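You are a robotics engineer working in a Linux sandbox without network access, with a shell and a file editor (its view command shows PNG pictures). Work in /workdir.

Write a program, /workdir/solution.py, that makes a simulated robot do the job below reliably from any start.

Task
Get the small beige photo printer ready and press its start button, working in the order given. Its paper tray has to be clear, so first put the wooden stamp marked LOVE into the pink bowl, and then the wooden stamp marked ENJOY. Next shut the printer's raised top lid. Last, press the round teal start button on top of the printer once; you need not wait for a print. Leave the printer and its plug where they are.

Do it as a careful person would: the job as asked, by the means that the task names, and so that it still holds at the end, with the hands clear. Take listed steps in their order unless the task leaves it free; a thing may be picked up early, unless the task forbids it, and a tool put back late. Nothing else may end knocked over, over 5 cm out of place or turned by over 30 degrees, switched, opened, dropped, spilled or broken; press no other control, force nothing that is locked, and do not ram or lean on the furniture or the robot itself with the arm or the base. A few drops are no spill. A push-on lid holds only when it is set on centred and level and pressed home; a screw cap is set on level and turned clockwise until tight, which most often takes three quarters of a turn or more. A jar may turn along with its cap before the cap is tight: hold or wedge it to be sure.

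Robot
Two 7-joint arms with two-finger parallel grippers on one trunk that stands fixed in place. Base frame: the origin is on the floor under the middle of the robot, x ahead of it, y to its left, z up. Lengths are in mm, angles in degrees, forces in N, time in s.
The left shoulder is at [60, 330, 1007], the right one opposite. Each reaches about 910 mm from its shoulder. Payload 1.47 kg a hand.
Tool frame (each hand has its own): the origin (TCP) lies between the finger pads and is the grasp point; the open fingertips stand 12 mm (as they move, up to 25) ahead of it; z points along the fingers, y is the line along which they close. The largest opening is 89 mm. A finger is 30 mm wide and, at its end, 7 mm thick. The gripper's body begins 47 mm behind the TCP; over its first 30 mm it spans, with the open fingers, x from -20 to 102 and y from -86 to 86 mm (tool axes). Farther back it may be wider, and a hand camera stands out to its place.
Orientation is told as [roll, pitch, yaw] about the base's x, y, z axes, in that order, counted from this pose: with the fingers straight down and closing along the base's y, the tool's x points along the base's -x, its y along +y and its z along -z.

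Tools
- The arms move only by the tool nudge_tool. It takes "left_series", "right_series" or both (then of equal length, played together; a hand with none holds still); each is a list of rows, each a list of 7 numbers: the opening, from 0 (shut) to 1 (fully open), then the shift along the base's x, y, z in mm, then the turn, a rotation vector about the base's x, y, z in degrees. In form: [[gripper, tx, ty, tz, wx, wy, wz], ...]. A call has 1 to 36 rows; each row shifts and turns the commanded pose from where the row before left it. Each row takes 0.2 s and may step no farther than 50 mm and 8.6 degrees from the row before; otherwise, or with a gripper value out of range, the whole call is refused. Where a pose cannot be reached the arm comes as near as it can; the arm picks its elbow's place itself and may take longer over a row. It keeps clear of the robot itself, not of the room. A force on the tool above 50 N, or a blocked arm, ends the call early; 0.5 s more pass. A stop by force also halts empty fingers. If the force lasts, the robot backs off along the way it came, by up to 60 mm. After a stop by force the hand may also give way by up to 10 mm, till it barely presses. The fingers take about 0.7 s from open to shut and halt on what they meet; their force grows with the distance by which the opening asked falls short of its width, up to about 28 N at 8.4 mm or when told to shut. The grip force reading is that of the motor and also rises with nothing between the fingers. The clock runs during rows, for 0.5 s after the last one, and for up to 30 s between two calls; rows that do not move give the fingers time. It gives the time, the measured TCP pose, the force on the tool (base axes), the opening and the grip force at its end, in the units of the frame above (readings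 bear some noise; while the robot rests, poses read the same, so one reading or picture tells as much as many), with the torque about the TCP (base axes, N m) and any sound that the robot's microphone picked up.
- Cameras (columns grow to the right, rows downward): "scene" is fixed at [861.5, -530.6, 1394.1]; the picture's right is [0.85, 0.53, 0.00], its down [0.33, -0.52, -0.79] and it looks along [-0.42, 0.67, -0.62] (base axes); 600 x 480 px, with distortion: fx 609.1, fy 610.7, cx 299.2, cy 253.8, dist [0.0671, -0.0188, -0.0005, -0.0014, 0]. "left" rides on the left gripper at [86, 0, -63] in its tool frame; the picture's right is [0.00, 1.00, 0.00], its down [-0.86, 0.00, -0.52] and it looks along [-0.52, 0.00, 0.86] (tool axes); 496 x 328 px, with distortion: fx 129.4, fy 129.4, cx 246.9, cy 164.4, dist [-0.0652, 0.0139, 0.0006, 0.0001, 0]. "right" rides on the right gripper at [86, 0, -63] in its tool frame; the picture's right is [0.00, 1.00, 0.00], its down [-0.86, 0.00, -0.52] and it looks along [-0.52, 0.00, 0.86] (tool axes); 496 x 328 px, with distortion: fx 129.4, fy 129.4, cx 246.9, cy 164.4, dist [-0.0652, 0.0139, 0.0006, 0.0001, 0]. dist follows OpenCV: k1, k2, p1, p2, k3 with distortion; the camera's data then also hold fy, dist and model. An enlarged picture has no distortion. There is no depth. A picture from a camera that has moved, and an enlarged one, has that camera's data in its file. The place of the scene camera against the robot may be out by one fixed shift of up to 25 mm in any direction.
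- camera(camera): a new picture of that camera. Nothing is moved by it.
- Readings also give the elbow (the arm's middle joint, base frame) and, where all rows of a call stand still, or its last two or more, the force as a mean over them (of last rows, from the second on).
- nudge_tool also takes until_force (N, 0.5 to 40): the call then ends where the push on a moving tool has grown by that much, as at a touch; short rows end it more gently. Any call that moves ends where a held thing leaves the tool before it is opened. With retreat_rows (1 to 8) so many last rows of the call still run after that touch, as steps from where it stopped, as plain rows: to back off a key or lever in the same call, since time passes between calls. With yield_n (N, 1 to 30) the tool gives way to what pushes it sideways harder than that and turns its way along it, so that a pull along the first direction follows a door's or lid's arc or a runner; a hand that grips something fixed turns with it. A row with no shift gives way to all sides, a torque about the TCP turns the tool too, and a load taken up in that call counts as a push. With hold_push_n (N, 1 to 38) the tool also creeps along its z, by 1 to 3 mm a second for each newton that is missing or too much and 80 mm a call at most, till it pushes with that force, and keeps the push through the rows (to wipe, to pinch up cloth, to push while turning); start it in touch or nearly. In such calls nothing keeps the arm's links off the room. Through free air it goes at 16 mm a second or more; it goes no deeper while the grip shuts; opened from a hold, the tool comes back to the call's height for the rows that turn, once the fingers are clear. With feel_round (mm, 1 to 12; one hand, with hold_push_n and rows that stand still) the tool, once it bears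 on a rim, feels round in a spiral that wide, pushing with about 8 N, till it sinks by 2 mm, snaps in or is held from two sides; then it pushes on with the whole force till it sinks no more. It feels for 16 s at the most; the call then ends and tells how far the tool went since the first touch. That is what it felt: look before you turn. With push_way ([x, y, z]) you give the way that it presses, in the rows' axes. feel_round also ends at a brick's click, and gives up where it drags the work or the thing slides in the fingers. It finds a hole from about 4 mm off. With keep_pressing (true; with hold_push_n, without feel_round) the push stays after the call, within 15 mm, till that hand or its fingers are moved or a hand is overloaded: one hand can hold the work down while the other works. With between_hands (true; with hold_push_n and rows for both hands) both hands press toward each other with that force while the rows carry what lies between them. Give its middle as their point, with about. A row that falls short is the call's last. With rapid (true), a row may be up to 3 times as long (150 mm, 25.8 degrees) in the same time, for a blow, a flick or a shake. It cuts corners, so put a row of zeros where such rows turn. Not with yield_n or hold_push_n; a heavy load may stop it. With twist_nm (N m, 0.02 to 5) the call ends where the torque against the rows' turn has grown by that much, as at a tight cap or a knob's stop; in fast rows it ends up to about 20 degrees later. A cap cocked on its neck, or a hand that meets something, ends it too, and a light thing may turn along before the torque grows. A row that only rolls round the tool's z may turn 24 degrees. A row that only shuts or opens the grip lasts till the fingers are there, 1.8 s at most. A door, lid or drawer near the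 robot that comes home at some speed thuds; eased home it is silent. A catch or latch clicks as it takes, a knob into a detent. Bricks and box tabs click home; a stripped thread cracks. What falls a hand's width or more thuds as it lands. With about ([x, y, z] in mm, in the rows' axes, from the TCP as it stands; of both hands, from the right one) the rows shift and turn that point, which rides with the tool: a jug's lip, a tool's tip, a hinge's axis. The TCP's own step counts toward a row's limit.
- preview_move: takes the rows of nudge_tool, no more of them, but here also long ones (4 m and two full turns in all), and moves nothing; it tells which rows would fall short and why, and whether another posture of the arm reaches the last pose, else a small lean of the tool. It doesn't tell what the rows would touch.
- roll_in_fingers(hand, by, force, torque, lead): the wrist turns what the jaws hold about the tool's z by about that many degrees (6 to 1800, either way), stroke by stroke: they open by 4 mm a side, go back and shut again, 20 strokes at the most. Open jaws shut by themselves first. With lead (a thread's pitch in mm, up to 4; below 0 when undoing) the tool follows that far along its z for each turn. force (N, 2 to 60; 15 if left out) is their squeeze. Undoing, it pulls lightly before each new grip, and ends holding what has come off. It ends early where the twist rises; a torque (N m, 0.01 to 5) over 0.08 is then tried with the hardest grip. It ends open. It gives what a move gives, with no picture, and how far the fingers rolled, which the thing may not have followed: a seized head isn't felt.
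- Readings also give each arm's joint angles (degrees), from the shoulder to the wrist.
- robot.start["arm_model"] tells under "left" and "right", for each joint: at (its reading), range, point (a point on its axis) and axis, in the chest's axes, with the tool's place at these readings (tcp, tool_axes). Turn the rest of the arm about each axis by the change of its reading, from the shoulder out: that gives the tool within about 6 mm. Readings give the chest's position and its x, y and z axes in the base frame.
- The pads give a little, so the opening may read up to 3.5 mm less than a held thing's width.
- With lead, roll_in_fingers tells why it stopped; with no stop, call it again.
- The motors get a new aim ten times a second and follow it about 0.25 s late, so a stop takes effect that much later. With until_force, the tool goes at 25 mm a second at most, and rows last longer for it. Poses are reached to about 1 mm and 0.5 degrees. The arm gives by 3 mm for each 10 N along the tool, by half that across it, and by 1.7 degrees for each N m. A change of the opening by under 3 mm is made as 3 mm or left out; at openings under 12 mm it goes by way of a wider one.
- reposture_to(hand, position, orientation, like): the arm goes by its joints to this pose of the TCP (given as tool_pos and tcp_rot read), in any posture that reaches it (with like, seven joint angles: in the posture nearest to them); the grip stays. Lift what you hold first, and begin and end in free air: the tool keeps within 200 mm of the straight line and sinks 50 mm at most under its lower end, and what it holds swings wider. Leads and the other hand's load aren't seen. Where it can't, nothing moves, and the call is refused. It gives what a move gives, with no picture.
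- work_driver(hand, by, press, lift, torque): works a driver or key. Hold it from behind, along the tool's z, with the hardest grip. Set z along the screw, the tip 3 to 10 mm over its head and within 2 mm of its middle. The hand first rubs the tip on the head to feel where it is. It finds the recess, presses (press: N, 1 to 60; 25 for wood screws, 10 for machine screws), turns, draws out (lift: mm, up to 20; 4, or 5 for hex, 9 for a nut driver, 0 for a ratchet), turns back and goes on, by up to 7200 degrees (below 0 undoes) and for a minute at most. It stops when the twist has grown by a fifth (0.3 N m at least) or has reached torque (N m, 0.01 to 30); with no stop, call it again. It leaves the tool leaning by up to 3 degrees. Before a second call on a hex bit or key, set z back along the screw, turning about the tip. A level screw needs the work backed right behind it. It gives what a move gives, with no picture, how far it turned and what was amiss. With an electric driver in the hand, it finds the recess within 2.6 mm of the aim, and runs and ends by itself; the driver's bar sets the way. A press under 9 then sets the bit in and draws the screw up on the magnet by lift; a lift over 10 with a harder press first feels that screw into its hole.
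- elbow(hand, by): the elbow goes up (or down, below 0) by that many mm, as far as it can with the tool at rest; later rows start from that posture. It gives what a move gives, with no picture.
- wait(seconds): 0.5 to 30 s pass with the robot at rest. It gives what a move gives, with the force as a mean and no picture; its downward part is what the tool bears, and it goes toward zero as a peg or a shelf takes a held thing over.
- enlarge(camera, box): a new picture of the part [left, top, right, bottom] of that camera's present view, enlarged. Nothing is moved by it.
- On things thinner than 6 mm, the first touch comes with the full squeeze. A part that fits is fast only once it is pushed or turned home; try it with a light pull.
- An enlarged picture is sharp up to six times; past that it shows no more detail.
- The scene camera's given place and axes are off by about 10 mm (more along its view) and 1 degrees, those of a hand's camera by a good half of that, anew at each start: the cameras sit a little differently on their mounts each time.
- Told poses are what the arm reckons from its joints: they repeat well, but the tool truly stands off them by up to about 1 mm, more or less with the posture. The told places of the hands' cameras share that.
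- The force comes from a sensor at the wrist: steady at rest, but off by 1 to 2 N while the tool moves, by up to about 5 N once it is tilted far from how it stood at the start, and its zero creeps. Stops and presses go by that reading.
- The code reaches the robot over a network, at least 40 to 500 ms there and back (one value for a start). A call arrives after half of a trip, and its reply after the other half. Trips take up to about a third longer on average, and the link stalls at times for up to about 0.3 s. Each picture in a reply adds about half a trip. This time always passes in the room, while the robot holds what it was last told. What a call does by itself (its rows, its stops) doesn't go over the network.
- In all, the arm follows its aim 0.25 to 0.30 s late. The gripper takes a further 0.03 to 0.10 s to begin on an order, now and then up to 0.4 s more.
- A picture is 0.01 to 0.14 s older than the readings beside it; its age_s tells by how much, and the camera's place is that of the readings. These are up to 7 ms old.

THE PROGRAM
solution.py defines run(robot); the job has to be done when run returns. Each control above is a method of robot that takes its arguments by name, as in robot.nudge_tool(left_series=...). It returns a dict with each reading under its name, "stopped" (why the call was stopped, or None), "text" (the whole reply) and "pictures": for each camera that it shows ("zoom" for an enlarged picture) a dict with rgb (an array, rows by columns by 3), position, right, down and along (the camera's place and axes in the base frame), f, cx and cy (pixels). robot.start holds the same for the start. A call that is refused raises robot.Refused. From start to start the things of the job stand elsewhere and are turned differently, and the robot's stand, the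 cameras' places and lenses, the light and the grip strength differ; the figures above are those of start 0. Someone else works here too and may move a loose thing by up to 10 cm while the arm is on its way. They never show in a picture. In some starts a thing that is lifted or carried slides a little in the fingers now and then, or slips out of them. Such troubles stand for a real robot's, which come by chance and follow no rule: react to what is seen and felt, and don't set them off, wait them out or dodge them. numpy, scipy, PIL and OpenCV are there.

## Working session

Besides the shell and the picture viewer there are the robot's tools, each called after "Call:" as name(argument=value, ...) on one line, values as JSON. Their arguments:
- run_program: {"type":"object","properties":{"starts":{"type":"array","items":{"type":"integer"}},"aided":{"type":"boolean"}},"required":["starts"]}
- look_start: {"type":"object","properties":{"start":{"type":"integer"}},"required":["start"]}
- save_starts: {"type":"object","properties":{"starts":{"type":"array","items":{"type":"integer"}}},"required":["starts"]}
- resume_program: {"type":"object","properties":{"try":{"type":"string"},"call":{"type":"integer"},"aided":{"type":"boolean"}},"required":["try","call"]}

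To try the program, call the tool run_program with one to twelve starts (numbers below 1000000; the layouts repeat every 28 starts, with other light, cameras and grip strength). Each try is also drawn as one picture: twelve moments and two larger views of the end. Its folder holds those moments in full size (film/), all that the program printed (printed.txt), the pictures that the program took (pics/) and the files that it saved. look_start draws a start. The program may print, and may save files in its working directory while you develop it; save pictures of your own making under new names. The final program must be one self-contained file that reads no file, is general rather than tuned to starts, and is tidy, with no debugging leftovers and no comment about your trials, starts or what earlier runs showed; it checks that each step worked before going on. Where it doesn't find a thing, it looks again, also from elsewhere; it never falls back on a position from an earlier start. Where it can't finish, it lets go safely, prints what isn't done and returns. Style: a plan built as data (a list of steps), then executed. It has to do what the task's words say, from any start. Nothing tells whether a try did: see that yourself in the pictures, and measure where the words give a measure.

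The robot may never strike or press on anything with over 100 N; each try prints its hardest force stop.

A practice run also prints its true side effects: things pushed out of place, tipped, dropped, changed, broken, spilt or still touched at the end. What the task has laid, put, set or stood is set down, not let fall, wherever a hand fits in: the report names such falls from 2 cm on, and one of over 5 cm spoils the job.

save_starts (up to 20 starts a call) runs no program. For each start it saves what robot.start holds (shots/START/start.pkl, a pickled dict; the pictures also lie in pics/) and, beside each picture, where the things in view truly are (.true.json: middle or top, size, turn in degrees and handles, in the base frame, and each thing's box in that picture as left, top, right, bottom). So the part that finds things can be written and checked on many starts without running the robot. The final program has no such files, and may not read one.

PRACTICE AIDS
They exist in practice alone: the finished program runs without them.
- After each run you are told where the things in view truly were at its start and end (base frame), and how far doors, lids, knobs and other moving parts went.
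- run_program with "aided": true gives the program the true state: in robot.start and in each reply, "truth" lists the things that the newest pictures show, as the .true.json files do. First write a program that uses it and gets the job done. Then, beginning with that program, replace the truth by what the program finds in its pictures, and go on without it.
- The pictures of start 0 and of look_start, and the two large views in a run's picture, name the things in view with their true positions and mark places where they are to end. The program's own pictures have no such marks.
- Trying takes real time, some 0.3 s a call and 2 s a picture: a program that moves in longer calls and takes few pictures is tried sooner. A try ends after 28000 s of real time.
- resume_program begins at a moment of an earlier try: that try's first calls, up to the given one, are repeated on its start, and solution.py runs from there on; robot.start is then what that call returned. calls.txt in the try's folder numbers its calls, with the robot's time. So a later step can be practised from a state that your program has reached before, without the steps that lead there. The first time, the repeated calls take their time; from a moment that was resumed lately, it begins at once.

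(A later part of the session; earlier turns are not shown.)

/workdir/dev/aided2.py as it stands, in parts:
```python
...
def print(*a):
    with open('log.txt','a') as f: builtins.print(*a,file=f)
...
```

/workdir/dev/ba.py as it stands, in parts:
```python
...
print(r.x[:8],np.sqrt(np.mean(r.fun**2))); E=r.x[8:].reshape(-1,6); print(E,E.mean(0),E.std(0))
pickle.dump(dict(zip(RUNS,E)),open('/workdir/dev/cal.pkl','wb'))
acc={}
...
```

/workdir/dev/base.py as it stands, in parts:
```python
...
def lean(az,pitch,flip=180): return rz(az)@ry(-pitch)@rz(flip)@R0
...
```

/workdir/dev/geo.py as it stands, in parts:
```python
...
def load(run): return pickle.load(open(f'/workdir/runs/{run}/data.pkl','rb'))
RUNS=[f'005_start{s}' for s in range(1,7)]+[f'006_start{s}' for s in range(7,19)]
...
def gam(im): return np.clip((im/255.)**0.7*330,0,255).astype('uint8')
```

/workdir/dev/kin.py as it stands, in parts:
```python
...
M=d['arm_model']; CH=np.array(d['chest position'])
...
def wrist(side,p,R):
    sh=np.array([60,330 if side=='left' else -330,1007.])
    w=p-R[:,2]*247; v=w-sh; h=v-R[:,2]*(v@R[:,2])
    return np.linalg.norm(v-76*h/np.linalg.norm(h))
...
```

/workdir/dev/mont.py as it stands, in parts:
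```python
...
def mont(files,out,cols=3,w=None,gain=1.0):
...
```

```bash
cd /workdir; ls; ls dev; cat dev/base.py; cat dev/aided2.py
```

```text
dev
pics
runs
shots
solution.py
start0
summ.py
aided1.py
aided2.py
ba.py
base.py
cal.pkl
geo.py
kin.py
mean.pkl
mont.py
view.py
import numpy as np, cv2, pickle
from scipy.spatial.transform import Rotation as Rot
R0=np.diag([-1.,1,-1])
def rz(a): return Rot.from_euler('z',a,degrees=True).as_matrix()
def ry(a): return Rot.from_euler('y',a,degrees=True).as_matrix()
def lean(az,pitch,flip=180): return rz(az)@ry(-pitch)@rz(flip)@R0
class Arm:
    def __init__(s,robot,side):
        s.r=robot; s.side=side; s.grip=1.0; s.last=robot.start
    def g(s,k): return s.last[s.side+'_'+k]
    @property
    def pos(s): return np.array(s.g('tool_pos'))
    @property
    def rot(s): return Rot.from_euler('xyz',s.g('tcp_rot'),degrees=True).as_matrix()@R0
    def rows(s,rows,**k):
        for i in range(0,len(rows),36):
            s.last=s.r.nudge_tool(**{s.side+'_series':[[float(x) for x in r] for r in rows[i:i+36]]},**k)
            if s.last['stopped']: print('STOP',s.last['stopped']); break
        return s.last
    def move(s,p=None,R=None,step=35,rv=None,**k):
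        d=np.zeros(3) if p is None else np.array(p)-s.pos
        w=np.zeros(3) if R is None else Rot.from_matrix(R@s.rot.T).as_rotvec(degrees=True)
        if rv is not None: w=np.array(rv,float)
        n=int(max(1,np.ceil(np.linalg.norm(d)/step),np.ceil(np.linalg.norm(w)/8)))
        return s.rows([[s.grip,*(d/n),*(w/n)]]*n,**k)
    def jaw(s,g):
        s.grip=g; return s.rows([[g,0,0,0,0,0,0]]*2)
    def show(s,t=''):
        print(t,'t',s.last['t'],s.pos,s.g('tcp_rot'),'F',s.g('ft_force'),'T',s.g('torque'),'w',s.g('gripper_width'),s.g('finger_force'),'q',s.g('joint angles'))
def truth(rep,T):
    t=rep.get('truth')
    if t is None: return T
    if isinstance(t,dict):
        t=t.get('things',t)
    for x in t: T[x['name']]=x
    return T
import numpy as np, cv2, pickle, builtins
def print(*a):
    with open('log.txt','a') as f: builtins.print(*a,file=f)
from scipy.spatial.transform import Rotation as Rot
R0=np.diag([-1.,1,-1])
def rz(a): return Rot.from_euler('z',a,degrees=True).as_matrix()
def ry(a): return Rot.from_euler('y',a,degrees=True).as_matrix()
def lean(az,pitch,flip=180): return rz(az)@ry(-pitch)@rz(flip)@R0
class Arm:
    def __init__(s,robot,side):
        s.r=robot; s.side=side; s.grip=1.0; s.last=robot.start
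    def g(s,k): return s.last[s.side+'_'+k]
    @property
    def pos(s): return np.array(s.g('tool_pos'))
    @property
    def rot(s): return Rot.from_euler('xyz',s.g('tcp_rot'),degrees=True).as_matrix()@R0
    def rows(s,rows,**k):
        for i in range(0,len(rows),36):
            s.last=s.r.nudge_tool(**{s.side+'_series':[[float(x) for x in r] for r in rows[i:i+36]]},**k)
            if s.last['stopped']: print('STOP',s.last['stopped']); break
        return s.last
    def move(s,p=None,R=None,step=35,rv=None,**k):
        d=np.zeros(3) if p is None else np.array(p)-s.pos
        w=np.zeros(3) if R is None else Rot.from_matrix(R@s.rot.T).as_rotvec(degrees=True)
        if rv is not None: w=np.array(rv,float)
        n=int(max(1,np.ceil(np.linalg.norm(d)/step),np.ceil(np.linalg.norm(w)/8)))
        return s.rows([[s.grip,*(d/n),*(w/n)]]*n,**k)
    def jaw(s,g):
        s.grip=g; return s.rows([[g,0,0,0,0,0,0]]*2)
    def show(s,t=''):
        print(t,'t',s.last['t'],s.pos,s.g('tcp_rot'),'F',s.g('ft_force'),'T',s.g('torque'),'w',s.g('gripper_width'),s.g('finger_force'),'q',s.g('joint angles'))
def truth(rep,T):
    t=rep.get('truth')
    if t is None: return T
    if isinstance(t,dict):
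        t=t.get('things',t)
    for x in t: T[x['name']]=x
    return T
SH={'left':np.array([60,330,1007.]),'right':np.array([60,-330,1007.])}
def unit(az): return np.array([np.cos(np.radians(az)),np.sin(np.radians(az)),0])
PARAMS=[(35,-12,35,19),(40,-14,40,18),(45,-16,45,17),(30,-12,35,20),(40,-16,35,19),(35,-14,45,17)]
def heard(r): return [l for l in r['text'].split('\n') if 'heard' in l]
def run(robot):
    T=truth(robot.start,{}); D=[]
    L=Arm(robot,'left'); R=Arm(robot,'right')
    def pic(tag,arm,box=None,cam=None):
        cam=cam or arm.side
        r=robot.enlarge(camera=cam,box=box) if box else robot.camera(camera=cam)
        truth(r,T); p=r['pictures']['zoom' if box else cam]
        D.append(dict(tag=tag,pic=p,pos=arm.pos,rot=arm.rot,width=arm.g('gripper_width'),side=arm.side,truth=dict(T)))
    def tr(*names):
        for n in names: print('   ',{k:v for k,v in T[n].items() if k in('name','centre','yaw','tilt','foot_top_z','now')})
    b=np.array(T['pink bead bowl']['centre'])
    P=(40,-15,38,18); print('PARAMS',P)
    n=24
    dl=(np.array([430,200,1080])-L.pos)/n; dr=(np.array([330,-450,1100])-R.pos)/n
    L.last=R.last=robot.nudge_tool(left_series=[[1,*dl,0,0,180/n]]*n,right_series=[[1,*dr,0,0,-180/n]]*n)
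    pic('cal0',L,[138,150,358,294]); pic('cal0',R,[138,150,358,294]); L.move([500,50,1010],lean(0,30)); pic('cal1',L,[138,150,358,294]); pic('survey',L); pic('surveyz',L,[98,20,398,220])
    Z=[128,80,368,240]
    for name,(phi,off),tip in(('love stamp',P[:2],(5,5)),('enjoy stamp',P[2:],(-3,3))):
        st=np.array(T[name]['centre'])
        L.grip=1
        L.move(st+[-20,0,130],lean(0,30)); pic('look',L,Z)
        st=np.array(T[name]['centre'])
        L.move(st+[-10,0,55],lean(0,30)); pic('hover',L,[148,110,348,243])
        st=np.array(T[name]['centre']); yaw=(T[name]['yaw']+180)%180-90
        Rg=lean(yaw,30)
        g=st+unit(yaw)*tip[0]+[0,0,tip[1]]-20*Rg[:,2]
        L.grip=0.9
        L.move(g,Rg,step=15)
        L.jaw(0); L.show('grip')
        L.move(L.pos+[0,0,32],step=15); pic('held',L,[168,140,328,246])
        held=L.rot.T@(np.array(T[name]['centre'])-L.pos); print('held',held.round(1))
        b=np.array(T['pink bead bowl']['centre'])
        az=np.degrees(np.arctan2(b[1]-330,b[0]-60))-10; u=unit(az)
        L.move(np.r_[b[:2]-u[:2]*50,L.pos[2]+10],lean(az,30)); pic('bowl',L,Z); L.show('bowl')
        b=np.array(T['pink bead bowl']['centre'])
        Rp=lean(az,30-phi); c=np.r_[b[:2]+u[:2]*off,830]
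        L.move(c-Rp@held,Rp); L.move(c-Rp@held,Rp); pic('over',L,[148,110,348,243]); L.show('over')
        L.rows([[0,0,0,-2,0,0,0]]*28,until_force=1.5); L.show('touch'); pic('touch',L,[148,110,348,243]); tr(name,'pink bead bowl')
        L.jaw(0.72); print(heard(L.last))
        L.move(L.pos+[0,0,45],step=15)
        L.move(np.r_[b[:2]-u[:2]*30,880],lean(az,30)); pic('placed',L,Z)
        b=np.array(T['pink bead bowl']['centre'])
        for nm in ('love stamp','enjoy stamp'):
            d=np.array(T[nm]['centre'])-b
            print('RES',nm,'u',round(d@u,1),'v',round(d@unit(az+90),1),'z',T[nm]['centre'][2],'tilt',T[nm]['tilt'],T[nm]['foot_top_z'])
    L.move([400,300,1050])
    pv=np.array(T['printer lid']['pivot']); key=np.array(T['print key']['handles'][0])
    az=10; Rl=lean(az,30)
    R.move(pv+[-130,-10,150],Rl); R.show('look'); pic('printer',R,Z); pic('cal1',R,[138,150,358,294])
    R.move(pv+[-110,-10,100],Rl); pic('printer2',R,Z)
    R.grip=0
    corner=Rl@np.array([-15,0,25.])
    def at(th,r=60): return pv+[-r*np.cos(np.radians(th)),-40,r*np.sin(np.radians(th))]-corner
    R.move(at(60)+[0,0,25]); R.move(at(60)); R.show('above')
    for a in (50,40,30,20,10,-3):
        pts=np.array([at(t) for t in np.linspace(a+(10 if a>0 else 13),a,6)])
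        R.rows([[0,*d,0,0,0] for d in np.diff(pts,axis=0)],until_force=6); R.show('lid%d'%a); print(heard(R.last))
        if a in(30,-3) or R.last['stopped']: pic('lid',R,Z); tr('printer lid')
        if R.last['stopped']: break
    R.move(R.pos+[0,0,40]); 
    R.move(pv+[-110,-10,100],Rl); pic('printer3',R,Z); tr('printer lid')
    R.move(key-corner+[0,0,25]); pic('key',R,Z); R.move(key-corner+[0,0,6]);
    R.rows([[0,0,0,-1,0,0,0]]*12+[[0,0,0,8,0,0,0]]*2,until_force=5,retreat_rows=2); R.show('key'); print(heard(R.last))
    R.move(R.pos+[-40,0,70]); pic('end',R,Z)
    pickle.dump(D,open('data.pkl','wb'))
    for nm in('love stamp','enjoy stamp','pink bead bowl','print key'):
        ps=[(d['tag'],d['truth'][nm]['centre'],d['truth'][nm].get('yaw')) for d in D]
        for a,b_ in zip(ps,ps[1:]):
            if np.linalg.norm(np.subtract(a[1],b_[1]))>8 and (nm[0]=='p' or b_[0] not in('held','bowl','over','touch')): builtins.print(nm,a,b_)
    builtins.print([round(d['width']) for d in D if d['tag'] in('held','bowl','over','touch')])
```

```bash
cd /workdir; cat dev/geo.py dev/kin.py dev/mont.py dev/view.py; ls tries 2>/dev/null | head -40; ls -d */ 
```

```text
import numpy as np,cv2,pickle,glob,sys
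from scipy.spatial.transform import Rotation as Rot
from scipy.optimize import least_squares
sys.path.insert(0,'/workdir/dev')
from mont import mont
def load(run): return pickle.load(open(f'/workdir/runs/{run}/data.pkl','rb'))
RUNS=[f'005_start{s}' for s in range(1,7)]+[f'006_start{s}' for s in range(7,19)]
class V:
    def __init__(s,p,e=None):
        s.rgb=p['rgb']; s.pos=np.array(p['position'],float); A=np.array([p['right'],p['down'],p['along']],float)
        u,_,vt=np.linalg.svd(A); s.A=u@vt; s.f=p['f']; s.c=np.array([p['cx'],p['cy']])
        if e is not None:
            s.pos=s.pos+e[:3]@s.A; s.A=Rot.from_rotvec(e[3:6],degrees=True).as_matrix().T@s.A
    def proj(s,P):
        q=(np.asarray(P)-s.pos)@s.A.T; return q[...,:2]/q[...,2:]*s.f+s.c
    def ray(s,px):
        px=np.asarray(px,float); return np.concatenate([(px-s.c)/s.f,np.ones(px.shape[:-1]+(1,))],-1)@s.A
    def plane(s,px,z):
        r=s.ray(px); return s.pos+r*((z-s.pos[2])/r[...,2])[...,None]
    def H(s,o,ex,ey):
        K=np.array([[s.f,0,s.c[0]],[0,s.f,s.c[1]],[0,0,1]]); return K@s.A@np.column_stack([ex,ey,np.asarray(o)-s.pos])
    def ortho(s,c,w,h,k,img=None,ex=(0,-1,0),ey=(-1,0,0)):
        ex=np.array(ex)/k; ey=np.array(ey)/k; o=np.array(c)-ex*(w*k-1)/2-ey*(h*k-1)/2
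        return cv2.warpPerspective(s.rgb if img is None else img,s.H(o,ex,ey),(int(w*k),int(h*k)),flags=cv2.INTER_LINEAR|cv2.WARP_INVERSE_MAP)
def gam(im): return np.clip((im/255.)**0.7*330,0,255).astype('uint8')
import pickle,json,numpy as np
from scipy.spatial.transform import Rotation as Rot
from scipy.optimize import least_squares
d=pickle.load(open('/workdir/shots/0/start.pkl','rb'))
M=d['arm_model']; CH=np.array(d['chest position'])
R0=np.diag([-1.,1,-1])
def fk(side,q):
    m=M[side]; p=np.array(m['tcp']); R=np.array(m['tool_axes']).T
    for i in range(6,-1,-1):
        a=np.array(m['axis'][i]); c=np.array(m['point'][i])
        Q=Rot.from_rotvec(a*np.radians(q[i]-m['at'][i])).as_matrix()
        p=c+Q@(p-c); R=Q@R
    return p+CH,R
def ik(side,p,R,q0=None):
    m=M[side]; q0=np.array(m['at']) if q0 is None else q0
    lo,hi=np.array(m['range']).T
    def f(q):
        pp,RR=fk(side,q)
        return np.r_[pp-p,300*Rot.from_matrix(RR@R.T).as_rotvec(),0.002*(q-q0)]
    r=least_squares(f,q0,bounds=(lo,hi))
    return r.x,np.linalg.norm(r.fun[:6])
def rot(yaw,pitch,flip=0):
    return Rot.from_euler('z',yaw,degrees=True).as_matrix()@Rot.from_euler('y',-pitch,degrees=True).as_matrix()@Rot.from_euler('z',flip,degrees=True).as_matrix()@R0
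def wrist(side,p,R):
    sh=np.array([60,330 if side=='left' else -330,1007.])
    w=p-R[:,2]*247; v=w-sh; h=v-R[:,2]*(v@R[:,2])
    return np.linalg.norm(v-76*h/np.linalg.norm(h))
if __name__=='__main__':
  for s in range(28):
    T={}
    for c in ['left','right','scene']:
        for t in json.load(open(f'/workdir/shots/{s}/pics/000_{c}.true.json'))['things']: T[t['name']]=t
    e=np.array(T['enjoy stamp']['centre'])+[0,0,10]; b=np.array(T['pink bead bowl']['centre'])+[0,0,20]
    out=[]
    for side in ['left','right']:
        sh=np.array([60,330 if side=='left' else -330])
        az=np.degrees(np.arctan2(b[1]-sh[1],b[0]-sh[0]))
        out.append(side[0]+' '+' '.join('%d:%d/%d'%(pt,wrist(side,e,rot(0,pt)),wrist(side,b,rot(az,pt))) for pt in (0,20,30,40)))
    print(s,e[:2],b[:2],' | '.join(out))
  for side in ['left','right']:
    for p,R in [([695,-130,810],rot(0,30)),([695,-130,810],rot(0,30,180)),([695,-30,810],rot(0,30,180)),([500,100,800],rot(0,30,180)),([776,-92,850],rot(0,20))]:
        q,e=ik(side,np.array(p),R); print(side,p,q.round(),round(e,1),wrist(side,np.array(p),R))
import sys,numpy as np
from PIL import Image,ImageDraw
def mont(files,out,cols=3,w=None,gain=1.0):
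    ims=[Image.open(f).convert('RGB') if isinstance(f,str) else Image.fromarray(f) for f in files]
    if w: ims=[i.resize((w,int(i.height*w/i.width)),Image.LANCZOS) for i in ims]
    W=max(i.width for i in ims);H=max(i.height for i in ims)
    M=Image.new('RGB',(W*cols,H*((len(ims)+cols-1)//cols)))
    for k,(i,f) in enumerate(zip(ims,files)):
        if gain!=1: i=Image.fromarray(np.clip(np.array(i)*gain,0,255).astype('uint8'))
        M.paste(i,(k%cols*W,k//cols*H))
        if isinstance(f,str): ImageDraw.Draw(M).text((k%cols*W+3,k//cols*H+3),'/'.join(f.split('/')[-3:]).replace('pics/',''),fill=(255,255,0))
    M.save(out)
if __name__=='__main__': mont(sys.argv[3:],sys.argv[1],int(sys.argv[2]))
import sys,pickle,glob
sys.path.insert(0,'/workdir/dev')
from mont import mont
def load(run): return pickle.load(open(f'/workdir/runs/{run}/data.pkl','rb'))
if __name__=='__main__':
    tags=sys.argv[1].split(','); ims=[]
    for run in sys.argv[3:]:
        D=load(run)
        for t in tags:
            k=0
            if ':' in t: t,k=t.split(':'); k=int(k)
            ims.append([d for d in D if d['tag']==t][k]['pic']['rgb'])
    mont(ims,'/tmp/m.png',int(sys.argv[2]))
dev/
pics/
runs/
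shots/
start0/
```

```bash
cd /workdir; python dev/view.py surveyz,look:0,hover:0,held:0,bowl:0,over:0,placed:0,bowl:1,placed:1,printer,printer2,printer3 3 006_start9; ls runs | head -50
```

```text
003_start0
004_start0
005_start1
005_start2
005_start3
005_start4
005_start5
005_start6
006_start10
006_start11
006_start12
006_start13
006_start14
006_start15
006_start16
006_start17
006_start18
006_start7
006_start8
006_start9
```

View /tmp/m.png

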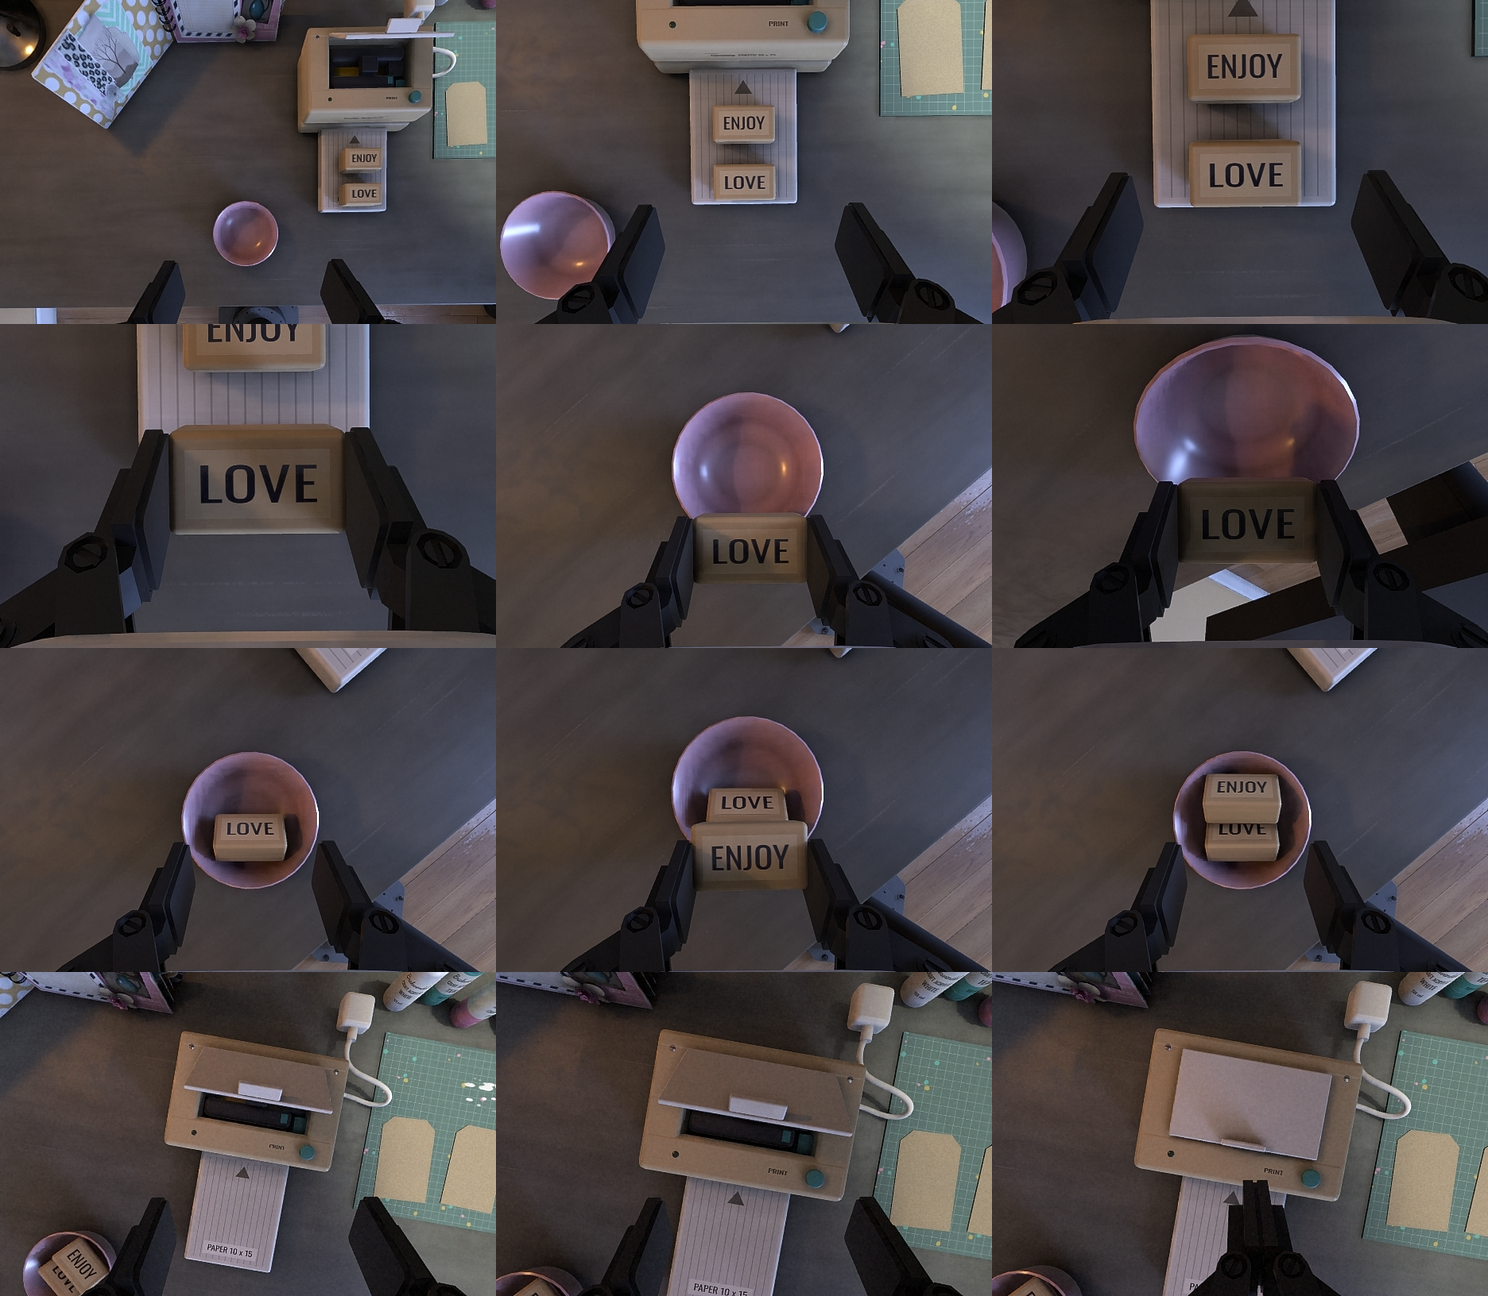

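View /workdir/start0/pics/000_scene.png

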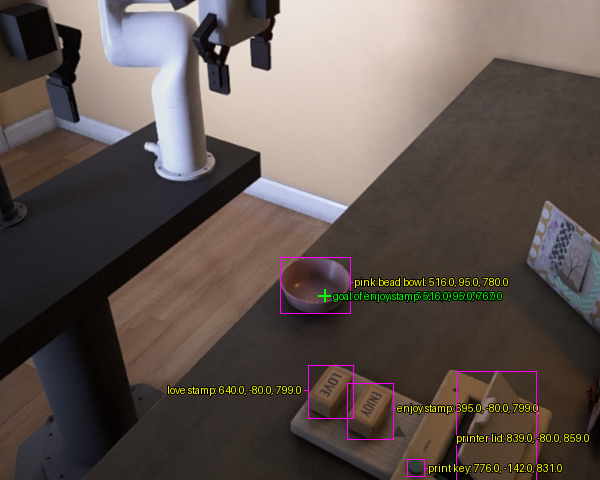

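```bash
cd /workdir/dev; cat > reach.py <<'E'
from kin import *
from base import lean
def unit(az): return np.array([np.cos(np.radians(az)),np.sin(np.radians(az)),0])
for s in range(28):
    T={}
    for c in ['left','right','scene']:
        for t in json.load(open(f'/workdir/shots/{s}/pics/000_{c}.true.json'))['things']: T[t['name']]=t
    e=np.array(T['enjoy stamp']['centre']); b=np.array(T['pink bead bowl']['centre'])
    out=[]
    for side in ['left','right']:
        sh=np.array([60,330 if side=='left' else -330])
        az=np.degrees(np.arctan2(b[1]-sh[1],b[0]-sh[0]))
        g=e+[0,0,3]-20*lean(0,30)[:,2]
        out.append(side[0]+' az%4d st%d/%d '%(az,wrist(side,g,lean(0,30)),wrist(side,g+[45,0,0],lean(0,30)))+' '.join('%d'%wrist(side,np.r_[b[:2],850]+unit(az+d)*22,lean(az+d,-8)) for d in (-90,-60,-30,0,30,60,90)))
    print('%2d'%s,e[:2],b[:2],' | '.join(out))
print(M['left']['range'],M['right']['range'])
E
python reach.py; grep -n -i preview -r ../runs/*/calls.txt | head -3; cat ../runs/006_start9/calls.txt | head -30
```

```text
 0 [695. -80.] [516.  95.] l az -27 st577/613 448 476 496 503 496 476 448 | r az  42 st492/533 556 585 605 612 605 585 556
 1 [ 695. -130.] [681. 249.] l az  -7 st609/644 559 587 608 615 608 587 559 | r az  42 st472/514 779 808 828 835 828 808 779
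 2 [695. -80.] [653. 173.] l az -14 st577/613 547 575 595 602 595 575 547 | r az  40 st492/533 709 737 757 765 757 737 709
 3 [695. -30.] [588. 331.] l az   0 st547/585 463 491 511 518 511 491 463 | r az  51 st515/555 776 805 825 832 825 805 776
 4 [ 695. -130.] [679. 155.] l az -15 st609/644 576 604 624 632 624 604 576 | r az  38 st472/514 717 746 766 773 766 746 717
 5 [ 695. -130.] [505. -62.] l az -41 st609/644 527 555 575 582 575 555 527 | r az  31 st472/514 455 483 503 510 503 483 455
 6 [645. -80.] [573. 337.] l az   0 st539/573 448 476 496 503 496 476 448 | r az  52 st447/488 772 800 821 828 821 800 772
 7 [695. -30.] [550. 329.] l az   0 st547/585 426 454 474 481 474 454 426 | r az  53 st515/555 752 780 800 808 800 780 752
 8 [695. -80.] [596. 185.] l az -15 st577/613 490 518 538 545 538 518 490 | r az  43 st492/533 675 703 723 731 723 703 675
 9 [ 645. -130.] [529.  57.] l az -30 st573/606 477 505 525 532 525 505 477 | r az  39 st426/468 541 570 590 597 590 570 541
10 [695. -80.] [538. 126.] l az -23 st577/613 455 483 503 510 503 483 455 | r az  43 st492/533 593 621 641 649 641 621 593
11 [645. -30.] [562. 143.] l az -20 st507/543 471 499 518 526 518 499 471 | r az  43 st473/511 622 650 670 677 670 650 622
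12 [695. -80.] [664.  90.] l az -21 st577/613 583 611 631 638 631 611 583 | r az  34 st492/533 667 695 716 723 716 695 667
13 [695. -80.] [601. 305.] l az  -2 st577/613 476 504 524 531 524 504 476 | r az  49 st492/533 765 793 813 821 813 793 765
14 [695. -80.] [512. 186.] l az -17 st577/613 411 439 458 465 458 439 411 | r az  48 st492/533 618 646 666 674 666 646 618
15 [ 695. -130.] [647. 220.] l az -10 st609/644 531 559 579 586 579 559 531 | r az  43 st472/514 735 763 784 791 784 763 735
16 [695. -80.] [498.  27.] l az -34 st577/613 468 496 515 523 515 496 468 | r az  39 st492/533 499 527 547 554 547 527 499
17 [695. -30.] [601. 320.] l az  -1 st547/585 476 504 524 531 524 504 476 | r az  50 st515/555 776 804 825 832 825 804 776
18 [645. -80.] [458.  35.] l az -36 st539/573 431 459 479 486 479 459 431 | r az  42 st447/488 475 503 523 530 523 503 475
19 [645. -30.] [472. 211.] l az -16 st507/543 367 395 414 421 414 395 367 | r az  52 st473/511 612 640 661 668 661 640 612
20 [ 645. -130.] [594. 305.] l az  -2 st573/606 469 497 517 524 517 497 469 | r az  49 st426/468 760 789 809 816 809 789 760
21 [695. -80.] [493.  75.] l az -30 st577/613 438 466 486 493 486 466 438 | r az  43 st492/533 527 555 575 582 575 555 527
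22 [ 695. -130.] [549. 232.] l az -11 st609/644 435 462 482 489 482 462 435 | r az  48 st472/514 676 705 725 732 725 705 676
23 [645. -30.] [642. 394.] l az   6 st507/543 519 547 567 575 567 547 519 | r az  51 st473/511 859 887 907 915 907 887 859
24 [695. -80.] [620. 193.] l az -13 st577/613 510 539 559 566 559 539 510 | r az  43 st492/533 697 726 746 753 746 726 697
25 [ 695. -130.] [587. 125.] l az -21 st609/644 500 528 548 555 548 528 500 | r az  40 st472/514 628 656 677 684 677 656 628
26 [695. -80.] [502. 217.] l az -14 st577/613 393 421 441 448 441 421 393 | r az  51 st492/533 635 663 684 691 684 663 635
27 [ 645. -130.] [ 473. -121.] l az -47 st573/606 545 573 593 600 593 573 545 | r az  26 st426/468 400 428 447 454 447 428 400
[[-175.0, 175.0], [-116.0, 118.0], [-175.0, 175.0], [-3.0, 181.0], [-175.0, 175.0], [-95.0, 178.0], [-175.0, 175.0]] [[-175.0, 175.0], [-116.0, 118.0], [-175.0, 175.0], [-3.0, 181.0], [-175.0, 175.0], [-95.0, 178.0], [-175.0, 175.0]]
1 5.5 s nudge_tool
2 5.8 s enlarge
3 6.3 s enlarge
4 8.5 s nudge_tool
5 8.8 s enlarge
6 9.2 s camera
7 9.7 s enlarge
8 11.9 s nudge_tool
9 12.2 s enlarge
10 13.8 s nudge_tool
11 14.1 s enlarge
12 15.7 s nudge_tool
13 17.3 s nudge_tool
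14 18.8 s nudge_tool
15 19.1 s enlarge
16 21.7 s nudge_tool
17 22.0 s enlarge
18 24.0 s nudge_tool
19 25.1 s nudge_tool
20 25.4 s enlarge
21 31.3 s nudge_tool
22 31.6 s enlarge
23 33.2 s nudge_tool
24 34.6 s nudge_tool
25 36.5 s nudge_tool
26 36.8 s enlarge
27 39.4 s nudge_tool
28 39.7 s enlarge
29 41.5 s nudge_tool
30 41.7 s enlarge
```

```bash
cd /workdir/dev; cat > vis.py <<'E'
import cv2
import numpy as np
from scipy.optimize import least_squares
from scipy.spatial.transform import Rotation

UP = np.array([0.0, 0.0, 1.0])

def turn(vector):
    return Rotation.from_rotvec(vector, degrees=True).as_matrix()

def heading(azimuth):
    return turn(azimuth * UP)[:, 0]

class View:
    def __init__(self, picture, error=np.zeros(6)):
        self.picture = picture
        u, _, vt = np.linalg.svd([picture["right"], picture["down"], picture["along"]])
        self.place = picture["position"] + error[:3] @ u @ vt
        self.axes = turn(error[3:]).T @ u @ vt
        self.f, self.centre = picture["f"], np.array([picture["cx"], picture["cy"]])
        self.log = np.log(cv2.GaussianBlur(picture["rgb"].astype(np.float32), (0, 0), 0.7) + 6)

    def project(self, points):
        local = (points - self.place) @ self.axes.T
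        return local[..., :2] / np.maximum(local[..., 2:], 1) * self.f + self.centre

    def at_height(self, pixel, z):
        ray = np.append((pixel - self.centre) / self.f, 1) @ self.axes
        return self.place + ray * (z - self.place[2]) / ray[2]

def sample(image, pixels):
    grid = pixels.reshape(-1, pixels.shape[-2], 2).astype(np.float32)
    values = cv2.remap(image, grid, None, cv2.INTER_LINEAR, borderMode=cv2.BORDER_REPLICATE)
    return values.reshape(pixels.shape[:-1] + image.shape[2:])

def strokes(*lines, spacing=3.0):
    """Pairs of neighbouring points along polylines."""
    pairs = []
    for line in lines:
        for a, b in zip(np.array(line[:-1], float), np.array(line[1:], float)):
            count = max(1, round(np.linalg.norm(b - a) / spacing))
            pairs += [(a + (b - a) * (i + 0.4) / count, a + (b - a) * (i + 0.6) / count) for i in range(count)]
    return np.array(pairs)

def edge_points(view, pairs):
    ends = view.project(pairs)
    along = ends[..., 1, :] - ends[..., 0, :]
    along /= np.linalg.norm(along, axis=-1, keepdims=True) + 1e-9
    return ends.mean(-2), along[..., ::-1] * [1, -1]
E
python - <<'E'
import sys; sys.path.insert(0,'/workdir/dev')
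from geo import *
import vis
cal=pickle.load(open('/workdir/dev/cal.pkl','rb')); print(type(cal)); 
ims=[]
F=[(-14.3,44.35,-24),(-14.3,44.35,11.2),(15,44.35,11.2),(15,51.8,11.2),(15,51.8,-4.5)]
for r in RUNS[6:12]:
    D=load(r); d=[x for x in D if x['tag']=='cal1'][0]
    v=vis.View(d['pic'],np.array(cal[r])[:6]); im=cv2.resize(gam(d['pic']['rgb']),None,fx=2,fy=2,interpolation=cv2.INTER_CUBIC)
    for s in (1,-1):
        P=vis.strokes(np.array(F)*[1,s,1],spacing=2)@d['rot'].T+d['pos']
        p,n=vis.edge_points(v,P)
        for q in p: cv2.circle(im,tuple(np.round(q*2+.5).astype(int)),1,(0,255,0),-1)
    ims.append(im[:480]); print(r,np.round(cal[r],2),d['pic']['f'],d['pic']['position'],d['pic']['right'],d['width'])
mont(ims,'/tmp/m.png',2)
E
```

```text
<class 'dict'>
006_start7 [-3.94 -0.1  -4.9  -0.76  0.41  0.06] 270.3 [ 543.5   49.9 1107.9] [-1.e-03 -1.e+00 -4.e-04] 88.7
006_start8 [  4.54   3.63 -17.19  -0.25   0.14  -0.03] 270.3 [ 544.5   49.3 1103. ] [-4.6e-03 -1.0e+00 -8.0e-04] 88.8
006_start9 [ -4.36   7.88 -14.8   -0.72   0.17   0.67] 270.3 [ 545.2   49.  1106.5] [-0.0024 -1.     -0.008 ] 88.8
006_start10 [ 2.78 -2.4  -5.39 -0.05 -0.14  0.02] 270.3 [ 542.    49.7 1108.4] [ 0.0013 -1.     -0.0049] 88.9
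006_start11 [-0.56 -1.41  5.25 -0.38  0.19 -0.11] 270.3 [ 542.7   49.9 1108.9] [ 5.e-04 -1.e+00 -4.e-04] 88.8
006_start12 [-3.1   4.17  7.97 -1.09 -0.09  0.03] 270.3 [ 543.4   49.5 1107.7] [-0.0011 -1.     -0.0048] 88.8
```

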